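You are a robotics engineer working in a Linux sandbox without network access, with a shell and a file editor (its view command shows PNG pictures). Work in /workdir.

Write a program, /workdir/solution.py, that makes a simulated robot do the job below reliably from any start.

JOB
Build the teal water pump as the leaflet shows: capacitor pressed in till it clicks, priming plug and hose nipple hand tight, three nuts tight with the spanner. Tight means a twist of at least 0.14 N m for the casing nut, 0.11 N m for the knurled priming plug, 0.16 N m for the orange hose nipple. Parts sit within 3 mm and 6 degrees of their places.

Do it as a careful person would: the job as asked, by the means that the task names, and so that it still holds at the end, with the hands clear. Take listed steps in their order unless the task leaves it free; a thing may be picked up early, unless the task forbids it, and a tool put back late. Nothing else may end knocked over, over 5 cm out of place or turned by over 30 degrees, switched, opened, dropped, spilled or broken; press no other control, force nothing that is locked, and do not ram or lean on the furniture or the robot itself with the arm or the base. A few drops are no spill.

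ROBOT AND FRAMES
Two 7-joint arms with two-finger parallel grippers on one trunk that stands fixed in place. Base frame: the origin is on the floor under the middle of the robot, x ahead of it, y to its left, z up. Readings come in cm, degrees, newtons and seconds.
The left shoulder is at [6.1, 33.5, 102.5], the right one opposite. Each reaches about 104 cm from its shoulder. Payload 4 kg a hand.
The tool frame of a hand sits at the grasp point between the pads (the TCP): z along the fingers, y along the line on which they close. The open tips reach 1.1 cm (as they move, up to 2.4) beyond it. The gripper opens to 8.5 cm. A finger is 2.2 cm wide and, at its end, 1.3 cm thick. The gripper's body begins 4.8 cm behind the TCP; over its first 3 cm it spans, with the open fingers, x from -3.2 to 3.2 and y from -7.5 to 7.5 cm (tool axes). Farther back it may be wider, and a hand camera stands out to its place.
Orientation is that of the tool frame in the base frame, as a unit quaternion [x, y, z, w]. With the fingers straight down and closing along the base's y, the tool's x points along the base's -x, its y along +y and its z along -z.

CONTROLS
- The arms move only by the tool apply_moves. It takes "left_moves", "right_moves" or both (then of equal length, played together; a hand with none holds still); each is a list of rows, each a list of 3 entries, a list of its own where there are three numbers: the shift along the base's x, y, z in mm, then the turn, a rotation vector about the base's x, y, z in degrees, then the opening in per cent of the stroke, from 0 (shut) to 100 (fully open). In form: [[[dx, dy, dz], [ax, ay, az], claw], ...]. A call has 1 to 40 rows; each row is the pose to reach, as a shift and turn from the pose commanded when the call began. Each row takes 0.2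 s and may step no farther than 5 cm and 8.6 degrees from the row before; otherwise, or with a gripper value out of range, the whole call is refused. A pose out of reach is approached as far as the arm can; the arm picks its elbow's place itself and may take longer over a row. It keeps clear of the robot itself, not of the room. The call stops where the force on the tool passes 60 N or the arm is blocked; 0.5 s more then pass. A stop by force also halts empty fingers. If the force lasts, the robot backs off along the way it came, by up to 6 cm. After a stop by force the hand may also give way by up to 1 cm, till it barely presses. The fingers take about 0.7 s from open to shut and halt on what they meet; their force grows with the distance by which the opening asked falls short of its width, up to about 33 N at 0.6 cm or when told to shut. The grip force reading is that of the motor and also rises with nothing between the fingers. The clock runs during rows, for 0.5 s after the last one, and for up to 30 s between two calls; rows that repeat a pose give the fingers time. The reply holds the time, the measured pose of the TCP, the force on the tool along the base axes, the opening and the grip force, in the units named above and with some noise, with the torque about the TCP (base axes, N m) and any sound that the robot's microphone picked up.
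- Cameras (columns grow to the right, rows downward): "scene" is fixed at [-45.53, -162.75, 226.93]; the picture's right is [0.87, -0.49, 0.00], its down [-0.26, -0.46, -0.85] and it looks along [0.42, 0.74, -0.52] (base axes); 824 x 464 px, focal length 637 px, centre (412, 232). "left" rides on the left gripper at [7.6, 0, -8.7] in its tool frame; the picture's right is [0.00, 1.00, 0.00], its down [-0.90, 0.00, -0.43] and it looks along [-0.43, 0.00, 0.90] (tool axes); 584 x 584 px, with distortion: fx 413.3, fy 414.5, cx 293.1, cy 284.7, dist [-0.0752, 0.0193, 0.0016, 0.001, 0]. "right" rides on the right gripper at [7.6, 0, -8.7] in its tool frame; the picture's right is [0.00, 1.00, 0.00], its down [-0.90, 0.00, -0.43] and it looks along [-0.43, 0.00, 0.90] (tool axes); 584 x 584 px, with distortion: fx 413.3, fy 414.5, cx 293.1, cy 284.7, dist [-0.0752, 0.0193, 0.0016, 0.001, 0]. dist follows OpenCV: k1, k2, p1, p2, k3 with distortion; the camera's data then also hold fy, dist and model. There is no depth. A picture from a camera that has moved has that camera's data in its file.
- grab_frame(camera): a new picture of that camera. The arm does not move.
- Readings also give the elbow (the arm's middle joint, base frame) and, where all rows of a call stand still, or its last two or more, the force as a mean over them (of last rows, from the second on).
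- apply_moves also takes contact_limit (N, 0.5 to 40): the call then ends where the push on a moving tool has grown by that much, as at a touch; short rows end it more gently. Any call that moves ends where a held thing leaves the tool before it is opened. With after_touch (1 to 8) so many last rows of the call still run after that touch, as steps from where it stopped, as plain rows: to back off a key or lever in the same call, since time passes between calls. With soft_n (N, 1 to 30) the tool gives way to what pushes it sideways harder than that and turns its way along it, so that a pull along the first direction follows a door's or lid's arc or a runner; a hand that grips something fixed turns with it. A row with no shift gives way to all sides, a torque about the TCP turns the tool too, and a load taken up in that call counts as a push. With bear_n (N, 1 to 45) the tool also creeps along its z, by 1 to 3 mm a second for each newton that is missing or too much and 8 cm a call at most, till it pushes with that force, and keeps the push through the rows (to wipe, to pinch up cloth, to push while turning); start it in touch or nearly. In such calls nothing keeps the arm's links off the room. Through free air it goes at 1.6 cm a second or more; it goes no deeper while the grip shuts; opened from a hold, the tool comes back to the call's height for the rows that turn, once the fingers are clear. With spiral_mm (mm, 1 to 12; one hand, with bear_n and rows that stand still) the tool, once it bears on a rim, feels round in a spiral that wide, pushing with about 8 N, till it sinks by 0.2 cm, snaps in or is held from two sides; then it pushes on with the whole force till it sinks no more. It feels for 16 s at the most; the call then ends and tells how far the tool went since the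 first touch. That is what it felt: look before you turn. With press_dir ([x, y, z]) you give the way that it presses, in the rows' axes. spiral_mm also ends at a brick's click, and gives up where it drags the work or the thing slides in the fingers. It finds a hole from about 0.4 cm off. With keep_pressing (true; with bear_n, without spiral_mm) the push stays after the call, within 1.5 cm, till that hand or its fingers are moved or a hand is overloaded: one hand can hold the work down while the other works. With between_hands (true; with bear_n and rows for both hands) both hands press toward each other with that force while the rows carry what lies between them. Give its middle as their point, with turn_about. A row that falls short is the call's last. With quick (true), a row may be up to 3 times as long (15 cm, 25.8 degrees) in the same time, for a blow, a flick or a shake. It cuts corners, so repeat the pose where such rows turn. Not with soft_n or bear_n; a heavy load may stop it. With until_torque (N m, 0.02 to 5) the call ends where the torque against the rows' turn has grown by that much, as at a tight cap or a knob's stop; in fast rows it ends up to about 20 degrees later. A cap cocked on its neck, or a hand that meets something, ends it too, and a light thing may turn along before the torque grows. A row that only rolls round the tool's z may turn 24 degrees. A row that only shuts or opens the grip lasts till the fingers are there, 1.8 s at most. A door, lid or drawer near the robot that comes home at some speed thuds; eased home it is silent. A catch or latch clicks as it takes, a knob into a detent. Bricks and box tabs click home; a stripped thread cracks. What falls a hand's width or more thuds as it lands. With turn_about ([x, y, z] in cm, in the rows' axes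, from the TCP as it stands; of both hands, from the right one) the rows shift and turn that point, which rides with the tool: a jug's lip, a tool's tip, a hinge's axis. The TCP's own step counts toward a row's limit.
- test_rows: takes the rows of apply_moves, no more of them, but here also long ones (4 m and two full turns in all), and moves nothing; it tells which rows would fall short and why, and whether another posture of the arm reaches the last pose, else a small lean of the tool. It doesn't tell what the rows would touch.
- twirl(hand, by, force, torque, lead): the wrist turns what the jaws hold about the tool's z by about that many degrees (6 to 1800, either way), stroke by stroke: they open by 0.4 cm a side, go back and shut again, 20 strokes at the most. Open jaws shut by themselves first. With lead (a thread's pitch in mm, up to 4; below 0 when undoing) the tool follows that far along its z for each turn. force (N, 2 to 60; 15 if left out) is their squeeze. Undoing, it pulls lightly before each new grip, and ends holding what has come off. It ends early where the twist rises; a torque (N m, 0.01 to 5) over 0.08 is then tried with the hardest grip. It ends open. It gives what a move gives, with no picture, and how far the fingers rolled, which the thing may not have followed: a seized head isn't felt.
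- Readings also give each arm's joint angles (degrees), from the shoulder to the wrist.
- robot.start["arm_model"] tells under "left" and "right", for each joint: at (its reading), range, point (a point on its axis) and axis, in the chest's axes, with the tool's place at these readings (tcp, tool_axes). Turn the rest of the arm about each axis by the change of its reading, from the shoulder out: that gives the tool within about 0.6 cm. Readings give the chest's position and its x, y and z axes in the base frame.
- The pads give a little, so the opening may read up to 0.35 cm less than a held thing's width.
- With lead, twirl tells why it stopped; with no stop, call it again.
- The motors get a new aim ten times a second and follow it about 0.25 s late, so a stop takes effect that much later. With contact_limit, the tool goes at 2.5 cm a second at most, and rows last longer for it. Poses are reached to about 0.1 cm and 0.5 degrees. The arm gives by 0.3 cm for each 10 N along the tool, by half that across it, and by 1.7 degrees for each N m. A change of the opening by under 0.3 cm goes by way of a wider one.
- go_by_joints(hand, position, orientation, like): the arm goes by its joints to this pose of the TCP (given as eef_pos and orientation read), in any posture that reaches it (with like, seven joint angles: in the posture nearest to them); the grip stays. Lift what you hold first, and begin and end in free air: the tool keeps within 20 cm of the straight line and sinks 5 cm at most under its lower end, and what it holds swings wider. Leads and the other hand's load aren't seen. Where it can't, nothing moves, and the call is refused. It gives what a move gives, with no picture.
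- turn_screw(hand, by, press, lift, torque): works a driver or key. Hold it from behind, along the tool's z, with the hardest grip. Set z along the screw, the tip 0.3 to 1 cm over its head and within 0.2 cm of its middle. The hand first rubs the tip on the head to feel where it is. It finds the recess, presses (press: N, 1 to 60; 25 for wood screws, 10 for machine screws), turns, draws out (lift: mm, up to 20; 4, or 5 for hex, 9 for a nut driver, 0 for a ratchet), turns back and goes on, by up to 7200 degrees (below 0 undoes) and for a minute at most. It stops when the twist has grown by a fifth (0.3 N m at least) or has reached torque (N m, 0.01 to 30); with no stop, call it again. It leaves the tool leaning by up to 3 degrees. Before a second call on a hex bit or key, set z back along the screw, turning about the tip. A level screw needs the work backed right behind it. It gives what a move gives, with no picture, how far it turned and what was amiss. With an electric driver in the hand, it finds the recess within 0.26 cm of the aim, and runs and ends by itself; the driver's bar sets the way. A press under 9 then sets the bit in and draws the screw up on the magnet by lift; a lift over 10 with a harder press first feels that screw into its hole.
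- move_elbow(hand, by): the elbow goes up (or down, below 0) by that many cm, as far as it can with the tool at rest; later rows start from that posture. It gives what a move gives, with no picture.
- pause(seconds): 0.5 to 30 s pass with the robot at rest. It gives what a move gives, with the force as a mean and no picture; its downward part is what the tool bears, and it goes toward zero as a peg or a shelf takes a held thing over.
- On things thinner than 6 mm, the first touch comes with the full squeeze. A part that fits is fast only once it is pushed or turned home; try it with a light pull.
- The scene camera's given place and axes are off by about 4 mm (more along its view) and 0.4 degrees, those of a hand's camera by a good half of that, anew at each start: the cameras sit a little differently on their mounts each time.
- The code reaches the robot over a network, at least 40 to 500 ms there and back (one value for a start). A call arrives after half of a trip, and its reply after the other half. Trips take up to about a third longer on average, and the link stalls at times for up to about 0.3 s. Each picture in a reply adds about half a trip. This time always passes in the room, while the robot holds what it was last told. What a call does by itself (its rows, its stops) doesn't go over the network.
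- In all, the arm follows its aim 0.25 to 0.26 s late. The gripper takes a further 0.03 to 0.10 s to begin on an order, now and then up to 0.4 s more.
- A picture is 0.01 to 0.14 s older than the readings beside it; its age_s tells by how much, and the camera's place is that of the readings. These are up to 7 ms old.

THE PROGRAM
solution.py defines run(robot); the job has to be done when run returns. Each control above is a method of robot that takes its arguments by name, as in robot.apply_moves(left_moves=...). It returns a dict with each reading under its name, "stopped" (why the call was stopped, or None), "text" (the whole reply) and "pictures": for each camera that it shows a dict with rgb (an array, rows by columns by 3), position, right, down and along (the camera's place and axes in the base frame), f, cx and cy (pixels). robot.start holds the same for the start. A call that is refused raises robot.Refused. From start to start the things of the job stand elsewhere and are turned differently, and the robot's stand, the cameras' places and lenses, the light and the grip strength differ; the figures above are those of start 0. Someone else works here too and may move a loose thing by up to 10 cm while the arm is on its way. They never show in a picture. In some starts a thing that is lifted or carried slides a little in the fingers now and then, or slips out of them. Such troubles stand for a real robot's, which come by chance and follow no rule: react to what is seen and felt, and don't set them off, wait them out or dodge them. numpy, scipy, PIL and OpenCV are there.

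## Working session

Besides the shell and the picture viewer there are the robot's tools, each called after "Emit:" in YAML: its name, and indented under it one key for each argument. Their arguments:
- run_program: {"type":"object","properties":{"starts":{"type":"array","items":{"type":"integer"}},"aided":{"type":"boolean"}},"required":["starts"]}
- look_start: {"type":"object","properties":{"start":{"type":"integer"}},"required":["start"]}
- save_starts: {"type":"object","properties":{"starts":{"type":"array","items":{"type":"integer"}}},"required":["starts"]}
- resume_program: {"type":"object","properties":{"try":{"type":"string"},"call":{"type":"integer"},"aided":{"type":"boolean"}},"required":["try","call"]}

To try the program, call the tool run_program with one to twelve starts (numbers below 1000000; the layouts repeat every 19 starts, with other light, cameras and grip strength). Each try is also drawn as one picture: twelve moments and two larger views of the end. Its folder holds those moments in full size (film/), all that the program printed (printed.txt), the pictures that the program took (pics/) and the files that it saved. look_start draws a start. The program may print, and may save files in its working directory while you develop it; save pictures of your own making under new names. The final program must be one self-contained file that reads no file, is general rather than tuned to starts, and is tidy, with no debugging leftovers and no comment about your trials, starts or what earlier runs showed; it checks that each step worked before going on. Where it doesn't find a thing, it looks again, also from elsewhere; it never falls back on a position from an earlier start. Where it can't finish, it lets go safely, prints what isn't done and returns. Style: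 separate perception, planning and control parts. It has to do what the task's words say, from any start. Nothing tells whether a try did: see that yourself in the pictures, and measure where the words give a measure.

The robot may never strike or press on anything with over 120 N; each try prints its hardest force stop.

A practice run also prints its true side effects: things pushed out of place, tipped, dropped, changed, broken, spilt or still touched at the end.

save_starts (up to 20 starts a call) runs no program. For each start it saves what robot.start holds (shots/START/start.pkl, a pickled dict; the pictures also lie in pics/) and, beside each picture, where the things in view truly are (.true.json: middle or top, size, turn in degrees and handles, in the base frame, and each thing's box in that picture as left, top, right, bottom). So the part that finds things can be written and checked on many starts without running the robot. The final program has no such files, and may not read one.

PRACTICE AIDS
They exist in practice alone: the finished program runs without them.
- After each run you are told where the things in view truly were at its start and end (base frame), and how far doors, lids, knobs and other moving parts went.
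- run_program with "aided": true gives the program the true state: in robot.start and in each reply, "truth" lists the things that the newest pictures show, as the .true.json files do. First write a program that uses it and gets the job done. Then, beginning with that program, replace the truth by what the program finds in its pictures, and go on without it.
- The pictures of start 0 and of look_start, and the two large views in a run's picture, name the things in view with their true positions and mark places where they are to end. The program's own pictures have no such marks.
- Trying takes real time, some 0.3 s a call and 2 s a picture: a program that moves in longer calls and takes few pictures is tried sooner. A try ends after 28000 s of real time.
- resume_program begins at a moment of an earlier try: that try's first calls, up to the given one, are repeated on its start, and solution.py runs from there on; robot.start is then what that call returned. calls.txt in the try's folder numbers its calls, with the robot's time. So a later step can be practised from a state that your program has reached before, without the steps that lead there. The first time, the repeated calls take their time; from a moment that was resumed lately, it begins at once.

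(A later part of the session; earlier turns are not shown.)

```bash
cd /workdir; ls; ls dev dev/src; wc -l dev/src/*; cat dev/build.sh
```

```text
__pycache__
dev
pics
runs
shots
solution.py
start0
dev:
base0.py
build.sh
cal0.py
e.py
hooks.py
kin.py
lg.sh
m0.npy
meas.py
mont.py
pt.py
sh.py
src
src_v1
x.py

dev/src:
10_head.py
20_parts.py
30_percept.py
40_plan.py
50_arm.py
60_job.py
  108 dev/src/10_head.py
  146 dev/src/20_parts.py
  286 dev/src/30_percept.py
  231 dev/src/40_plan.py
  132 dev/src/50_arm.py
  561 dev/src/60_job.py
 1464 total
#!/bin/bash
# build.sh final | build.sh experiment.py
cd /workdir
if [ "$1" = final ]; then cat dev/src/*.py > solution.py; else cat dev/src/*.py dev/hooks.py dev/x.py "$1" > solution.py; fi
python3 -m py_compile solution.py
```

```bash
cd /workdir; cat dev/src/10_head.py dev/src/20_parts.py
```

```text
"""Builds the teal water pump of the leaflet with the left arm.

Lengths are in cm and angles in degrees.  A pose is a 4 x 4 matrix in the base frame.
"""
import itertools
from dataclasses import dataclass, field

import cv2
import numpy as np
from scipy.ndimage import maximum_filter
from scipy.optimize import least_squares
from scipy.spatial.transform import Rotation

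UP = np.array([0.0, 0.0, 1.0])


class Failed(Exception):
    """A step of the job did not work."""


class Dropped(Failed):
    """The held thing has left the fingers."""


# ======================================================================================
# Geometry
# ======================================================================================

def unit(v):
    return np.asarray(v, float) / np.linalg.norm(v, axis=-1, keepdims=True)


def wrap(angle, period=360.0):
    return (angle + period / 2) % period - period / 2


def polar(radius, angle, z=0.0):
    return np.array([radius * np.cos(np.radians(angle)), radius * np.sin(np.radians(angle)), z])


def bearing_of(v):
    return float(np.degrees(np.arctan2(v[1], v[0])))


def turn(axis, angle):
    return Rotation.from_rotvec(unit(axis) * angle, degrees=True).as_matrix()


def frame(position=(0, 0, 0), rotation=None):
    pose = np.eye(4)
    pose[:3, 3] = position
    if rotation is not None:
        pose[:3, :3] = rotation
    return pose


def upright(position, yaw=0.0):
    return frame(position, turn(UP, yaw))


def inverse(pose):
    return frame(-pose[:3, :3].T @ pose[:3, 3], pose[:3, :3].T)


def place(pose, points):
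    return np.asarray(points, float) @ pose[:3, :3].T + pose[:3, 3]


def shifted(pose, shift):
    return frame(pose[:3, 3] + shift, pose[:3, :3])


def raised(pose, height):
    return shifted(pose, UP * height)


def turned(pose, angle, centre, axis=UP):
    rotation = turn(axis, angle)
    return frame(centre + rotation @ (pose[:3, 3] - centre), rotation @ pose[:3, :3])


def yaw_of(pose):
    return bearing_of(pose[:3, 0])


def lean_of(pose):
    return float(np.degrees(np.arccos(np.clip(pose[2, 2], -1, 1))))


def turn_between(start, end):
    return Rotation.from_matrix(end[:3, :3] @ start[:3, :3].T).as_rotvec(degrees=True)


def gap(a, b):
    """Level distance between two poses."""
    return float(np.linalg.norm(a[:2, 3] - b[:2, 3]))


def hand_axes(yaw, tilt=0.0):
    """Fingers down, leaning by tilt toward yaw, the camera on the side they lean to."""
    return turn(UP, yaw) @ turn([0, 1, 0], -tilt) @ np.diag([1.0, -1.0, -1.0])


def tip_reach(width):
    """How far the finger tips stand beyond the tool point at an opening."""
    return float(np.sqrt(5.75 ** 2 - (width / 2 - 0.55) ** 2) - 3.3)


# ======================================================================================
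# The parts: each in its own frame, z up from its foot
# ======================================================================================

STUD_CIRCLE = 5.6
STUD_ANGLES = (0.0, 120.0, -120.0)
STUD_TOP = 14.88
SHAFT_TOP = 16.4
CUP = np.array([-7.63, 0.0, 6.55])
PLUG_PORT = polar(5.6, -60.0, 4.97)
NIPPLE_PORT = np.array([0.0, 0.0, 6.15])


@dataclass
class Outline:
    """Edges of a part as points with their directions; rods add view-dependent sides."""
    points: np.ndarray = field(default_factory=lambda: np.zeros((0, 3)))
    tangents: np.ndarray = field(default_factory=lambda: np.zeros((0, 3)))
    rods: tuple = ()

    def __add__(self, other):
        return Outline(np.vstack([self.points, other.points]),
                       np.vstack([self.tangents, other.tangents]), self.rods + other.rods)

    def moved(self, pose):
        rods = tuple((place(pose, a), place(pose, b), r) for a, b, r in self.rods)
        return Outline(place(pose, self.points), self.tangents @ pose[:3, :3].T, rods)

    def seen_from(self, eye):
        points, tangents = [self.points], [self.tangents]
        for a, b, radius in self.rods:
            if abs(unit(b - a) @ unit(eye - a)) > 0.98:
                continue
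            side = radius * unit(np.cross(b - a, eye - a))
            for sign in (-1, 1):
                line = path([a + sign * side, b + sign * side])
                points.append(line.points)
                tangents.append(line.tangents)
        return np.vstack(points), np.vstack(tangents)


def ring(radius, z, centre=(0, 0, 0), arc=(0.0, 360.0)):
    count = max(4, int((18 + 9 * radius) * (arc[1] - arc[0]) / 360))
    angles = arc[0] + (np.arange(count) + 0.5) / count * (arc[1] - arc[0])
    return Outline(np.array([polar(radius, a, z) + [centre[0], centre[1], 0] for a in angles]),
                   np.array([polar(1, a + 90) for a in angles]))


def path(corners, step=0.25):
    outline = Outline()
    for a, b in zip(np.array(corners[:-1], float), np.array(corners[1:], float)):
        count = max(3, int(np.linalg.norm(b - a) / step))
        along = (np.arange(count)[:, None] + 0.5) / count
        outline += Outline(a + along * (b - a), np.tile(unit(b - a), (count, 1)))
    return outline


def rod(radius, low, high, centre=(0, 0, 0)):
    return Outline(rods=((np.array([centre[0], centre[1], low]),
                          np.array([centre[0], centre[1], high]), radius),))


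def hexagon(across_flats, z):
    """A hexagon with a corner on the x axis."""
    return path([polar(across_flats / np.sqrt(3), 60 * k, z) for k in range(7)], 0.15)


def threefold(outline):
    return sum((outline.moved(upright((0, 0, 0), a)) for a in STUD_ANGLES), Outline())


def ear(z):
    centre = (STUD_CIRCLE, 0, 0)
    return ring(0.467, z, centre) + ring(0.98, z, centre, (-80, 80))


def flatted(radius, flat, z):
    """A circle with a flat that faces -y."""
    half = np.degrees(np.arccos(flat / radius))
    return (ring(radius, z, arc=(half - 90, 270 - half))
            + path([polar(radius, -90 - half, z), polar(radius, half - 90, z)], 0.08))


def vanes():
    """The hollow sides of the impeller's six vanes."""
    curve = path([polar(r, 6.3 + 57 * np.log(r / 2), 0.98) for r in np.linspace(1.3, 2.75, 4)])
    return sum((curve.moved(upright((0, 0, 0), a)) for a in range(0, 360, 60)), Outline())


@dataclass
class Part:
    name: str
    outline: Outline
    circles: tuple          # (radius, z) of the edges round its axis that give it away
    radius: float
    height: float
    rest: float             # how high its foot stands over the bench when laid out
    period: float = 0.0     # the turn after which it looks the same; 0 for a round part
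    colour: str = "grey"
    spots: tuple = ()       # (radius, z) of the faces that show that colour


STUDS = threefold(ring(0.3, STUD_TOP, (STUD_CIRCLE, 0, 0)) + rod(0.4, 13.6, 14.7, (STUD_CIRCLE, 0, 0)))
CUP_RIM = ring(1.55, 6.5, CUP) + ring(1.83, 6.57, CUP)
HOUSING_RIM = (ring(4.34, 11.08) + ring(4.67, 11.12)
               + threefold(ring(0.92, 11.13, (STUD_CIRCLE, 0, 0), (-120, 120))))
STUD_END = ring(0.3, 0.0)
SHAFT_END = flatted(0.57, 0.43, 13.4)
SPANNER_RING = ring(1.02, 0.8) + ring(0.73, 0.8)
SPANNER_SHANK = sum((path([(1.4, s * 0.66, 0.55), (4.0, s * 0.55, 0.55), (10.5, s * 0.62, 0.55),
                           (13.4, s * 0.82, 0.55)], 0.4) for s in (-1, 1)), Outline())

HOUSING = Part("housing", HOUSING_RIM + ring(2.24, 9.6) + CUP_RIM + STUDS,
               ((4.34, 11.08), (4.67, 11.12), (2.24, 9.6)), 5.6, STUD_TOP, 0.0, 360)
CAPACITOR = Part("capacitor", ring(1.5, 5.7) + rod(1.5, 2.8, 5.5), ((1.5, 5.7),), 1.5, 5.8, 1.8,
                 0, "white", ((1.2, 5.7),))
ROTOR = Part("rotor", ring(1.35, 6.85) + ring(2.1, 6.8) + SHAFT_END + rod(0.6, 8.4, 11.3)
             + rod(2.2, 2.0, 6.4), ((1.35, 6.85), (2.1, 6.8), (0.57, 13.4)), 2.2, 13.4, 1.6, 360,
             "grey", ((1.7, 6.85),))
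BEARING = Part("bearing", ring(0.6, 0.93) + ring(0.86, 0.93) + ring(1.36, 0.9) + ring(1.57, 0.9),
               ((0.6, 0.93), (0.86, 0.93), (1.36, 0.9), (1.57, 0.9)), 1.6, 1.0, 1.0, 0,
               "grey", ((1.1, 0.9),))
SHIELD = Part("end shield", ring(0.72, 2.63) + ring(2.04, 2.6) + ring(3.12, 2.06) + ring(3.5, 2.05)
              + threefold(ear(1.59) + ring(4.7, 1.6, arc=(18, 102))),
              ((0.72, 2.63), (2.04, 2.6), (3.12, 2.06), (4.7, 1.6)), 4.7, 2.6, 0.0, 120,
              "grey", ((1.4, 2.6), (4.1, 1.6)))
GASKET = Part("gasket", ring(3.66, 0.2) + ring(4.49, 0.2), ((3.66, 0.2), (4.49, 0.2)), 4.5, 0.2,
              2.0, 0, "red", ((4.07, 0.2),))
SEAL = Part("shaft seal", ring(0.615, 1.39) + ring(1.2, 1.4), ((0.615, 1.39), (1.2, 1.4)), 1.2, 1.4,
            1.0, 0, "black", ((0.9, 1.4),))
IMPELLER = Part("impeller", ring(0.7, 1.5) + ring(1.06, 1.45) + ring(2.88, 0.18) + vanes(),
                ((0.7, 1.5), (1.06, 1.45), (2.88, 0.18)), 2.9, 1.5, 1.0, 60, "brass", ((2.0, 0.4),))
CASING = Part("casing", ring(1.04, 6.12) + ring(1.76, 6.1) + ring(3.7, 4.38) + ring(4.1, 3.81)
              + threefold(ear(1.0)) + ring(0.525, 4.95, PLUG_PORT) + ring(0.92, 4.93, PLUG_PORT),
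              ((1.04, 6.12), (1.76, 6.1), (4.1, 3.81)), 4.6, 6.2, 0.0, 360, "teal", ((2.8, 4.4),))
NUT = Part("nut", ring(0.4, 0.64) + hexagon(1.3, 0.58), ((0.4, 0.64), (0.68, 0.58)), 0.75, 0.65, 1.2,
           60, "grey", ((0.53, 0.64),))
PLUG = Part("priming plug", ring(1.0, 2.18) + rod(1.1, 1.0, 2.0), ((1.04, 2.18),), 1.1, 2.2, 1.0, 0,
            "brass", ((0.3, 2.2), (0.7, 2.2)))
NIPPLE = Part("hose nipple", ring(0.575, 4.71) + ring(0.82, 4.71) + ring(1.6, 2.28),
              ((0.575, 4.71), (0.82, 4.71), (1.6, 2.28)), 1.65, 4.7, 0.9, 0, "red", ((1.3, 2.3),))
SPANNER = Part("spanner", SPANNER_RING + SPANNER_SHANK
               + ring(1.46, 0.6, (15.05, -0.1, 0), (80, 150)) + ring(1.46, 0.6, (15.05, -0.1, 0), (215, 300)),
               ((1.02, 0.8), (0.73, 0.8)), 1.05, 0.9, 1.3, 360, "grey", ((0.88, 0.8),))
```

```bash
cd /workdir; cat dev/src/30_percept.py dev/src/40_plan.py
```

```text
# ======================================================================================
# Perception
# ======================================================================================

def edge_field(image):
    """Edges as ridges of height about 1, their direction doubled so that polarity drops out."""
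    smooth = cv2.GaussianBlur(image, (0, 0), 0.7)
    gx, gy = (cv2.Sobel(smooth, cv2.CV_32F, *order, scale=1 / 8) for order in ((1, 0), (0, 1)))
    xx, yy, xy = (gx * gx).sum(2), (gy * gy).sum(2), (gx * gy).sum(2)
    peak = cv2.GaussianBlur(cv2.dilate(xx + yy, np.ones((3, 3))), (0, 0), 1.0)
    return np.dstack([xx - yy, 2 * xy]) / (peak + 30.0)[..., None]


def sample(image, pixels):
    grid = np.clip(pixels, -9, 9999).astype(np.float32).reshape(-1, pixels.shape[-2], 2)
    return cv2.remap(image, grid, None, cv2.INTER_LINEAR).reshape(*pixels.shape[:-1], -1)


class View:
    """A picture of the hand camera with the camera's place."""

    def __init__(self, picture, tool, width, mount):
        self.rgb = picture["rgb"]
        self.matrix = np.array([[picture["f"], 0, picture["cx"]],
                                [0, picture.get("fy", picture["f"]), picture["cy"]], [0, 0, 1.0]])
        self.dist = np.array(picture.get("dist", np.zeros(5)), float)
        axes = np.array([picture["right"], picture["down"], picture["along"]]).T
        self.given = frame(picture["position"], Rotation.from_matrix(axes).as_matrix())
        self.tool, self.width = tool, width
        self.correct(mount)
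        self.fields = {}

    def correct(self, mount):
        self.pose = self.given @ mount
        self.eye = self.pose[:3, 3]
        self.clear = self.clear_of_fingers()

    def clear_of_fingers(self):
        mask = np.ones(self.rgb.shape[:2], np.float32)
        half, tip = self.width / 2, tip_reach(self.width)
        for side in (-1, 1):
            for box in (((-1.15, 1.15), (half - 0.05, half + 1.4), (tip - 4.0, tip + 0.05)),
                        ((-1.5, 1.5), (half + 0.4, half + 2.6), (tip - 5.6, tip - 3.2)),
                        ((-2.0, 2.0), (1.6, half + 2.6), (-6.3, tip - 5.2))):
                corners = np.array(list(itertools.product(*box))) * [1, side, 1]
                pixels = self.project(place(self.tool, corners))
                cv2.fillConvexPoly(mask, cv2.convexHull(pixels.round().astype(np.int32)), 0)
        mask[-42:] = 0
        return mask

    def project(self, points):
        local = (points - self.eye) @ self.pose[:3, :3]
        depth = np.maximum(local[..., 2], 0.5)
        x, y = np.clip(local[..., 0] / depth, -1.5, 1.5), np.clip(local[..., 1] / depth, -1.5, 1.5)
        k1, k2, p1, p2, k3 = self.dist
        r2 = x * x + y * y
        gain = 1 + r2 * (k1 + r2 * (k2 + r2 * k3))
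        u = x * gain + 2 * p1 * x * y + p2 * (r2 + 2 * x * x)
        v = y * gain + p1 * (r2 + 2 * y * y) + 2 * p2 * x * y
        return np.stack([u * self.matrix[0, 0] + self.matrix[0, 2],
                         v * self.matrix[1, 1] + self.matrix[1, 2]], -1)

    def rays(self, pixels):
        """Directions of pixels in the camera's axes."""
        flat = cv2.undistortPoints(np.reshape(pixels, (-1, 1, 2)).astype(float), self.matrix, self.dist)
        return np.c_[flat[:, 0], np.ones(len(flat))]

    def pixels_per_cm(self, point):
        return self.matrix[0, 0] / np.linalg.norm(point - self.eye)

    def edges(self, blur=0):
        """The edge field, blurred by so many pixels, and the finger mask as a third layer."""
        if blur not in self.fields:
            if blur:
                edges = cv2.GaussianBlur(self.edges()[..., :2], (0, 0), blur) * np.hypot(1, blur * 0.8)
            else:
                edges = edge_field(self.rgb.astype(np.float32)) * self.clear[..., None]
            self.fields[blur] = np.dstack([edges, self.clear]).astype(np.float32)
        return self.fields[blur]

    def plan(self, xs, ys, z):
        """The picture as seen on a level plane, with its mask; rows go with x, columns with y."""
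        grid = np.stack(np.broadcast_arrays(xs[:, None], ys[None, :], z), -1)
        pixels = self.project(grid)
        return sample(self.rgb, pixels).astype(np.float32), sample(self.clear, pixels)[..., 0]


def calibrate(views):
    """The camera's true place on its mount, from features that several views share."""
    sift = cv2.SIFT_create(contrastThreshold=0.015, enable_precise_upscale=True)
    features = []
    for view in views:
        grey = cv2.cvtColor(view.rgb, cv2.COLOR_RGB2GRAY)
        mask = cv2.erode(view.clear, np.ones((15, 15))).astype(np.uint8)
        points, descriptors = sift.detectAndCompute(grey, mask)
        features.append((view.rays([p.pt for p in points]), descriptors))
    pairs = []
    for (i, (rays_i, desc_i)), (j, (rays_j, desc_j)) in itertools.combinations(enumerate(features), 2):
        for best, second in cv2.BFMatcher().knnMatch(desc_i, desc_j, k=2):
            if best.distance < 0.75 * second.distance:
                pairs.append((i, j, rays_i[best.queryIdx], rays_j[best.trainIdx]))
    if len(pairs) < 100:
        raise Failed("too few features to calibrate the hand camera")
    first, second, rays_a, rays_b = (np.array(column) for column in zip(*pairs))
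    given = np.array([view.given for view in views])

    def mount_of(x):
        return frame(x[:3], Rotation.from_rotvec(x[3:], degrees=True).as_matrix())

    def misses(x):
        poses = given @ mount_of(x)
        a = np.einsum("nij,nj->ni", poses[first, :3, :3], rays_a)
        b = np.einsum("nij,nj->ni", poses[second, :3, :3], rays_b)
        base = poses[second, :3, 3] - poses[first, :3, 3]
        spread = np.sqrt((np.cross(base, a) ** 2).sum(1) + (np.cross(base, b) ** 2).sum(1))
        return np.r_[views[0].matrix[0, 0] * (np.cross(a, b) * base).sum(1) / spread, x]

    x = np.zeros(6)
    for scale in (3.0, 1.0, 0.4):
        x = least_squares(misses, x, loss="cauchy", f_scale=scale).x
    return mount_of(x)


def agreement(views, outline, poses, blur=0.0):
    """How well the outline lies on the pictures' edges at each pose: about 0 to 1."""
    poses = np.reshape(poses, (-1, 4, 4))
    total, weight = np.zeros(len(poses)), np.zeros(len(poses))
    for view in views:
        points, tangents = outline.seen_from(place(inverse(poses[0]), view.eye))
        axes = poses[:, :3, :3].transpose(0, 2, 1)
        world = points @ axes + poses[:, None, :3, 3]
        pixels = view.project(world)
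        along = view.project(world + 0.01 * tangents @ axes) - pixels
        u, v = along[..., 0], along[..., 1]
        level = min(6, int(round(blur * view.pixels_per_cm(poses[0, :3, 3]))))
        found = sample(view.edges(level), pixels)
        match = (found[..., 0] * (v * v - u * u) - found[..., 1] * 2 * u * v) / (u * u + v * v + 1e-12)
        total += match.mean(1)
        weight += found[..., 2].mean(1)
    return total / np.maximum(weight, 0.6)


def refine(views, outline, pose, spread, pull=0.0, axes=np.eye(3)):
    """Fits an outline near a pose.

    spread: how far it may be off along and about the axes, six numbers.
    pull: how strongly the fit is drawn back to the given pose.
    """
    rng = np.random.default_rng(0)
    spread = np.array(spread, float)
    centre = place(pose, outline.seen_from(UP + 99)[0].mean(0))
    free = spread > 0
    mean, scatter = np.zeros(free.sum()), np.eye(free.sum()) * 0.5
    count = 40 * free.sum()

    def poses_of(steps):
        full = np.zeros((len(steps), 6))
        full[:, free] = steps * spread[free]
        rotations = Rotation.from_rotvec(full[:, 3:] @ axes.T, degrees=True).as_matrix()
        poses = np.tile(np.eye(4), (len(steps), 1, 1))
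        poses[:, :3, :3] = rotations @ pose[:3, :3]
        poses[:, :3, 3] = centre + rotations @ (pose[:3, 3] - centre) + full[:, :3] @ axes.T
        return poses

    for blur in (0.3, 0.2, 0.12, 0.06, 0.04, 0.0, 0.0, 0.0, 0.0, 0.0):
        steps = mean + rng.standard_normal((count, len(mean))) @ scatter.T
        steps[0] = mean
        scores = agreement(views, outline, poses_of(steps), blur * min(0.6, spread[:3].max()))
        scores -= pull * (steps ** 2).sum(1)
        elite = steps[np.argsort(-scores)[:count // 8]]
        mean = elite.mean(0)
        scatter = np.linalg.cholesky(0.85 * np.atleast_2d(np.cov(elite.T)) + 0.15 * scatter @ scatter.T)
    best = poses_of(mean[None])[0]
    return best, float(agreement(views, outline, best)[0])


def best_yaw(views, outline, pose, period, blur=0.1):
    options = [turned(pose, a, pose[:3, 3], pose[:3, 2]) for a in np.arange(-period / 2, period / 2, 1.0)]
    return options[int(np.argmax(agreement(views, Outline(outline.points, outline.tangents), options, blur)))]


def colour_share(views, part, pose):
    """The share of the part's faces that show its colour; glare counts as half."""
    if not part.spots:
        return 1.0
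    points = place(pose, np.vstack([ring(r, z).points for r, z in part.spots]))
    shares = []
    for view in views:
        pixels = view.project(points)
        seen = sample(view.clear, pixels)[:, 0] > 0.9
        if seen.sum() < 5:
            continue
        r, g, b = sample(view.rgb, pixels)[seen].astype(float).T + 1
        level = np.median(view.rgb[:340:8, ::8])
        neutral = (r < 1.35 * b) & (g < 1.35 * r)
        tests = {"grey": neutral, "white": neutral & (g > 1.2 * level),
                 "black": (r < 1.5 * b) & (g < 1.4 * r) & (g < 1.1 * level),
                 "red": r > 1.3 * g, "teal": g > 1.3 * r, "brass": (g > 1.25 * b) & (r < 1.3 * g)}
        shares.append(np.maximum(tests[part.colour], 0.5 * (g > 235)).mean())
    return float(np.mean(shares)) if shares else 0.0


def circle_peaks(views, part, foot, area, count):
    """Places in an area (x from, x to, y from, y to) where the part's circles show."""
    step = 0.1 if part.radius < 2.5 else 0.15
    pad = max(r for r, _ in part.circles) + 0.5
    xs, ys = (np.arange(low - pad, high + pad, step) for low, high in (area[:2], area[2:]))
    total, weight = np.zeros((2, len(xs), len(ys)), np.float32)
    for view in views:
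        plans = {}
        for radius, z in part.circles:
            key = round(z / 0.3)
            if key not in plans:
                image, clear = view.plan(xs, ys, foot + z)
                clear = cv2.erode(clear, np.ones((5, 5)))
                plans[key] = edge_field(image) * clear[..., None], clear
            edges, clear = plans[key]
            half = int(radius / step) + 4
            row, column = np.mgrid[-half:half + 1, -half:half + 1] * step
            band = np.exp(-0.5 * ((np.hypot(row, column) - radius) / (0.7 * step)) ** 2)
            band /= band.sum()
            angle = 2 * np.arctan2(row, column)
            total += cv2.filter2D(edges[..., 0], -1, band * np.cos(angle))
            total += cv2.filter2D(edges[..., 1], -1, band * np.sin(angle))
            weight += cv2.filter2D(clear, -1, band)
    score = total / (weight + 0.5 * len(part.circles))
    inside = (((xs >= area[0]) & (xs <= area[1]))[:, None] & (ys >= area[2]) & (ys <= area[3]))
    peaks = np.argwhere((score == maximum_filter(score, 7)) & inside)
    peaks = peaks[np.argsort(-score[tuple(peaks.T)])[:count]]
    return [np.array([xs[i], ys[j], foot]) for i, j in peaks]


def showing(views, point, count):
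    """The views that show a point best."""
    seen = [view for view in views if sample(view.clear, view.project(point[None]))[0, 0] > 0.5]
    return sorted(seen, key=lambda view: -unit(view.eye - point)[2] * view.pixels_per_cm(point))[:count]


def detect(views, part, foot, area, taken=(), count=6, rise=0.0):
    """Upright poses of a part in an area with their scores, the best first.

    taken: (pose, radius) of places that belong to other things.
    rise: how far the height of its foot is in doubt.
    """
    found = []
    spots = [spot for spot in circle_peaks(views, part, foot, area, 8 * count)
             if all(gap(frame(spot), pose) > radius for pose, radius in taken)
             and colour_share(views, part, frame(spot)) > 0.3]
    for spot in spots[:count]:
        near = showing(views, spot + UP * part.circles[0][1], 4)
        if not near:
            continue
        pose = frame(spot)
        if part.period:
            pose = best_yaw(near, part.outline, pose, part.period)
        spin = min(10.0, 12.0 / part.radius) if part.period else 0.0
        pose, score = refine(near, part.outline, pose, (0.2, 0.2, rise, 0, 0, spin))
        if all(gap(pose, other) > part.radius for other, _ in found):
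            found.append((pose, score * min(1.0, 0.4 + colour_share(near, part, pose))))
    return sorted(found, key=lambda item: -item[1])


def around(pose, reach):
    return pose[0, 3] - reach, pose[0, 3] + reach, pose[1, 3] - reach, pose[1, 3] + reach


def in_hand(view, part, held):
    """The pose of a held part in the tool's frame, and its score; it may have slid between the pads."""
    expected, axes = view.tool @ held, view.tool[:3, :3]
    spin = 4.0 if part.period else 0.0
    pose, score = refine([view], part.outline, expected, (0.25, 0.15, 0.1, 1, 2, spin), 0.01, axes)
    slid, better = refine([view], part.outline, expected, (0.9, 0.15, 0.7, 1, 12, spin), 0.01, axes)
    if better > score + 0.06:
        pose, score = refine([view], part.outline, slid, (0.2, 0.15, 0.15, 1, 2, spin), 0.005, axes)
    return inverse(view.tool) @ pose, score


def with_flat_found(view, pose):
    """The impeller's pose turned so that its model's flat lies where its bore is filled in."""
    patch = np.array([[x, y, 1.45] for x in (-0.2, 0, 0.2) for y in (-0.54, -0.6)])
    options = [turned(pose, a, pose[:3, 3]) for a in range(0, 360, 60)]
    light = [sample(view.rgb, view.project(place(option, patch)))[:, :2].mean() for option in options]
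    edge = agreement([view], path([(-0.4, -0.48, 1.42), (0.4, -0.48, 1.42)], 0.08), options, 0.03)
    return options[int(np.argmax(light / np.max(light) + edge))]


# ======================================================================================
# Planning
# ======================================================================================

CAMERA_AT = np.array([7.6, 0.0, -8.7])
CAMERA_LOOK = unit([-0.43, 0.0, 0.903])
LEVEL_TILT = 25.5           # at this lean of the hand its camera looks straight down
WRIST_BACK = 30.95
WRIST_REACH = 72.3


def view_pose(target, distance, yaw=0.0, tilt=LEVEL_TILT):
    """The hand's pose from which its camera looks at a point."""
    axes = hand_axes(yaw, tilt)
    return frame(target - axes @ (distance * CAMERA_LOOK + CAMERA_AT), axes)


@dataclass
class Grip:
    """Where the fingers take a part: its width there, and the height of the tips' lowest corner."""
    width: float
    low: float
    tilt: float = 0.0
    depth: float = 0.4      # how far behind the tips the pads cross the part's axis
    spare: float = 1.6      # how much wider the fingers open to reach round it
    offset: tuple = (0, 0)  # of the fingers from the part's axis: toward the camera, and to the left
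    yaw: float = 0.0        # of the hand on the part
    period: float = 0.0     # the turn after which the same grip fits again; 0 for any

    def pose(self, foot, yaw, tilt=None):
        tilt = self.tilt if tilt is None else tilt
        axes = hand_axes(yaw, tilt)
        height = self.low + self.depth * np.cos(np.radians(tilt)) + 1.1 * np.sin(np.radians(abs(tilt)))
        point = foot + turn(UP, yaw) @ [*self.offset, height]
        return frame(point - axes[:, 2] * (tip_reach(self.width) - self.depth), axes)

    def yaws(self, pose):
        if not self.period:
            return np.arange(-90.0, 91.0, 5.0)
        return wrap(yaw_of(pose) + self.yaw + np.arange(0, 360, self.period))


@dataclass
class Seat:
    """Where a part goes, in the housing's frame."""
    part: Part
    grip: Grip
    foot: np.ndarray        # where its foot ends
    entry: float            # the height of its foot where it begins to go on
    let_go: float = 0.0     # if not 0, the height from which it is left to slide home by itself
    twist: float = 0.0      # for a screwed fitting, the torque to give it


CUP_GRIP = Grip(3.68, 3.9, 28, 0.95, 1.8)
SPANNER_GRIP = Grip(1.15, -0.3, spare=1.25, offset=(-7.6, 0), yaw=180, period=360)

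CAPACITOR_SEAT = Seat(CAPACITOR, Grip(3.0, 3.1, 25, 1.1), CUP * [1, 1, 0] + UP * 4.3, CUP[2])
ROTOR_SEAT = Seat(ROTOR, Grip(1.2, 9.4, 28, 1.6, 2.0), UP * 3.0, 9.8)
BEARING_SEAT = Seat(BEARING, Grip(3.2, 0.15), UP * 11.2, SHAFT_TOP)
SHIELD_SEAT = Seat(SHIELD, Grip(4.15, 2.13), UP * 10.8, SHAFT_TOP)
GASKET_SEAT = Seat(GASKET, Grip(1.0, -0.45, spare=0.7, offset=(0, -4.0), yaw=-90, period=360),
                   UP * 12.4, 14.3, let_go=14.3)
SEAL_SEAT = Seat(SEAL, Grip(2.4, 0.3), UP * 13.4, SHAFT_TOP)
IMPELLER_SEAT = Seat(IMPELLER, Grip(5.85, 0.08, spare=1.35, yaw=-6.5, period=60), UP * 14.8, SHAFT_TOP)
CASING_SEAT = Seat(CASING, Grip(3.5, 4.55, 22, 0.55), UP * 12.58, STUD_TOP + 0.15)
PLUG_SEAT = Seat(PLUG, Grip(2.2, 1.05), PLUG_PORT + UP * 11.8, 17.55, twist=0.17)
NIPPLE_SEAT = Seat(NIPPLE, Grip(3.3, 1.2), NIPPLE_PORT + UP * 11.78, 18.75, twist=0.23)

NUT_SEAT = 13.58
NUT_OFFSET = 0.65           # the pads stand this far outward of a nut, to clear the casing
NUT_STROKE = 60.0
NUT_LEAD = 0.125 * NUT_STROKE / 360
NUT_TWIST = 0.28
FITTING_LEAD = 0.17
FITTING_TURN = 1050.0
SPANNER_ROOM = {0.0: (-80, 112), 120.0: (-112, 112), -120.0: (-112, 80)}   # from a stud's outward line

STACKING_PLACE = upright((73.5, 30.3, 0), 0.0)
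SCREWING_PLACE = upright((70.4, 36.5, 0), -64.0)
TOW_PIVOT = np.array([1.7, 0.0, 0.0])
TOW_TURN = 36.0


def choose_grasp(kinematics, grip, pose, goal=None, period=0.0):
    """The hand's yaw and lean for taking a part, so that it can also be brought to a goal."""
    foot = pose[:3, 3]
    for tilt in grip.tilt + np.array([0, 6, 12, 20]):
        options = []
        for yaw in grip.yaws(pose):
            grasp = grip.pose(foot, yaw, tilt)
            poses = [raised(grasp, 4)]
            cost = wrap(yaw - (kinematics.heading(foot) if tilt else 0.0)) ** 2
            if goal is not None and period:
                carried = upright(goal[:3, 3], yaw_of(pose) + wrap(yaw_of(goal) - yaw_of(pose), period))
                poses.append(raised(carried @ inverse(pose) @ grasp, 3))
                cost += yaw_of(poses[1]) ** 2
            if all(kinematics.reaches(p) and abs(yaw_of(p)) < 125 for p in poses):
                options.append((cost, yaw))
        if options:
            return min(options)[1], tilt
    raise Failed("it lies out of the arm's reach")


def standoff(pose, distance):
    """A pose short of another from which the camera sees past the held part."""
    yaw = yaw_of(pose)
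    back = shifted(pose, polar(-distance, yaw, 1.5))
    return turned(back, -15 if lean_of(pose) > 168 else 0, back[:3, 3], polar(1, yaw + 90))


def arc(pose, centre, start, end, rows, opening):
    """Waypoints that turn the hand about an upright axis."""
    return [(turned(pose, start + (end - start) * (k + 1) / rows, centre), opening) for k in range(rows)]


def tow_path(start, goal):
    """Poses of the pump while it is drawn by its cup like a trailer: swivel, roll, swivel."""
    goal = upright([*goal[:2, 3], start[2, 3]], yaw_of(goal))
    first, last = place(start, TOW_PIVOT), place(goal, TOW_PIVOT)
    heading = yaw_of(start) + wrap(bearing_of(first - last) - yaw_of(start), 180)
    corners = [start, goal]
    if abs(place(inverse(start), last)[1]) > 1.6:
        corners[1:1] = [upright(pivot - turn(UP, heading) @ TOW_PIVOT, heading) for pivot in (first, last)]
    poses = []
    for a, b in zip(corners, corners[1:]):
        count = 1 + int(np.linalg.norm(place(b, CUP) - place(a, CUP)) / 0.5)
        poses += [between(a, b, (k + 1) / count) for k in range(count)]
    return list(itertools.takewhile(lambda p: abs(wrap(yaw_of(p) - yaw_of(start))) <= TOW_TURN, poses))[:37]


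def stands_at(pump, goal):
    """Whether the pump stands near enough to a working place."""
    x, y = (pump - goal)[:2, 3]
    return -1.0 < x < 0.7 and abs(y) < 2.5 and abs(wrap(yaw_of(pump) - yaw_of(goal))) < 7.0


def spanner_sweep(kinematics, pump, angle):
    """The directions of the handle, first and last, between which a nut can be turned."""
    outward = yaw_of(pump) + angle
    centre = place(pump, polar(STUD_CIRCLE, angle, STUD_TOP + 1.0))
    low, high = SPANNER_ROOM[angle]
    runs = [[]]
    for handle in outward + np.arange(high, low - 1, -2.0):
        pose = SPANNER_GRIP.pose(centre, handle + 180)
        if kinematics.reaches(pose) and abs(yaw_of(pose)) < 106:
            runs[-1].append(handle)
        elif runs[-1]:
            runs.append([])
    handles = max(runs, key=len)
    if len(handles) < 18:
        raise Failed("there is no room for the spanner")
    sweeps = [(handles[k], handles[min(k + 35, len(handles) - 1)]) for k in range(max(1, len(handles) - 35))]
    return min(sweeps, key=lambda sweep: abs(wrap(np.mean(sweep) + 180)))


def between(start, end, share):
    rotation = Rotation.from_rotvec(turn_between(start, end) * share, degrees=True).as_matrix()
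    return frame(start[:3, 3] + share * (end[:3, 3] - start[:3, 3]), rotation @ start[:3, :3])


class Kinematics:
    """The arm's chain of joints, to choose postures with the elbow up and inboard."""

    def __init__(self, model, chest):
        self.rest, self.range = np.array(model["at"]), np.array(model["range"])
        self.points, self.axes = np.array(model["point"]) + chest, unit(model["axis"])
        self.tool = frame(np.array(model["tcp"]) + chest, np.array(model["tool_axes"]).T)
        self.shoulder = self.points[1]

    def forward(self, angles):
        rotations = Rotation.from_rotvec(self.axes * (angles - self.rest)[:, None], degrees=True).as_matrix()
        link, points, axes = np.eye(4), [], []
        for point, axis, rotation in zip(self.points, self.axes, rotations):
            points.append(place(link, point))
            axes.append(link[:3, :3] @ axis)
            link = link @ frame(point - rotation @ point, rotation)
        return link @ self.tool, np.array(points), np.array(axes)

    def correction(self, angles, pose, joints):
        """The least change of some joints that brings the tool to a pose, and the miss before it."""
        tool, points, axes = self.forward(angles)
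        miss = np.r_[pose[:3, 3] - tool[:3, 3], 30 * np.radians(turn_between(tool, pose))]
        jacobian = np.c_[np.cross(axes, tool[:3, 3] - points), 30 * axes].T * joints
        step = np.degrees(jacobian.T @ np.linalg.solve(jacobian @ jacobian.T + 2 * np.eye(6), miss))
        return step * min(1, 20 / (np.abs(step).max() + 1e-9)), np.abs(miss).max()

    def solve(self, pose, swivel):
        angles = np.array([0, 45, swivel, 60, 0, 60, np.clip(-yaw_of(pose), -165, 165)], float)
        for _ in range(80):
            step, miss = self.correction(angles, pose, np.arange(7) != 2)
            if miss < 0.05:
                return angles
            angles = np.clip(angles + step, self.range[:, 0] + 2, self.range[:, 1] - 2)
        return None

    def elbow_swing(self, angles, poses):
        """How far the elbow gets outboard of the shoulder while the tool goes through the poses."""
        here, points, _ = self.forward(angles)
        widest = points[3, 1]
        for pose in poses:
            count = 1 + int(np.linalg.norm(turn_between(here, pose)) / 5 + np.linalg.norm((pose - here)[:3, 3]) / 2)
            for k in range(count):
                angles = angles + self.correction(angles, between(here, pose, (k + 1) / count), 1)[0]
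            here = pose
            widest = max(widest, self.forward(angles)[1][3, 1])
        return widest - self.shoulder[1]

    def posture(self, pose, ahead=()):
        """Joint angles for a pose that keep the elbow inboard, also through the poses ahead."""
        for swivel in range(10, 80, 10):
            angles = self.solve(pose, swivel)
            if angles is not None and self.elbow_swing(angles, ahead) < 3.0:
                return angles
        return None

    def stretch(self, pose):
        return float(np.linalg.norm(place(pose, [0, 0, -WRIST_BACK]) - self.shoulder))

    def reaches(self, pose):
        return self.stretch(pose) < WRIST_REACH

    def heading(self, point):
        return bearing_of(point - self.shoulder)

    def within_reach(self, pose):
        """The pose, drawn toward the shoulder on its level as far as needed."""
        while not self.reaches(pose):
            pose = shifted(pose, polar(-0.2, self.heading(pose[:3, 3])))
        return pose
```

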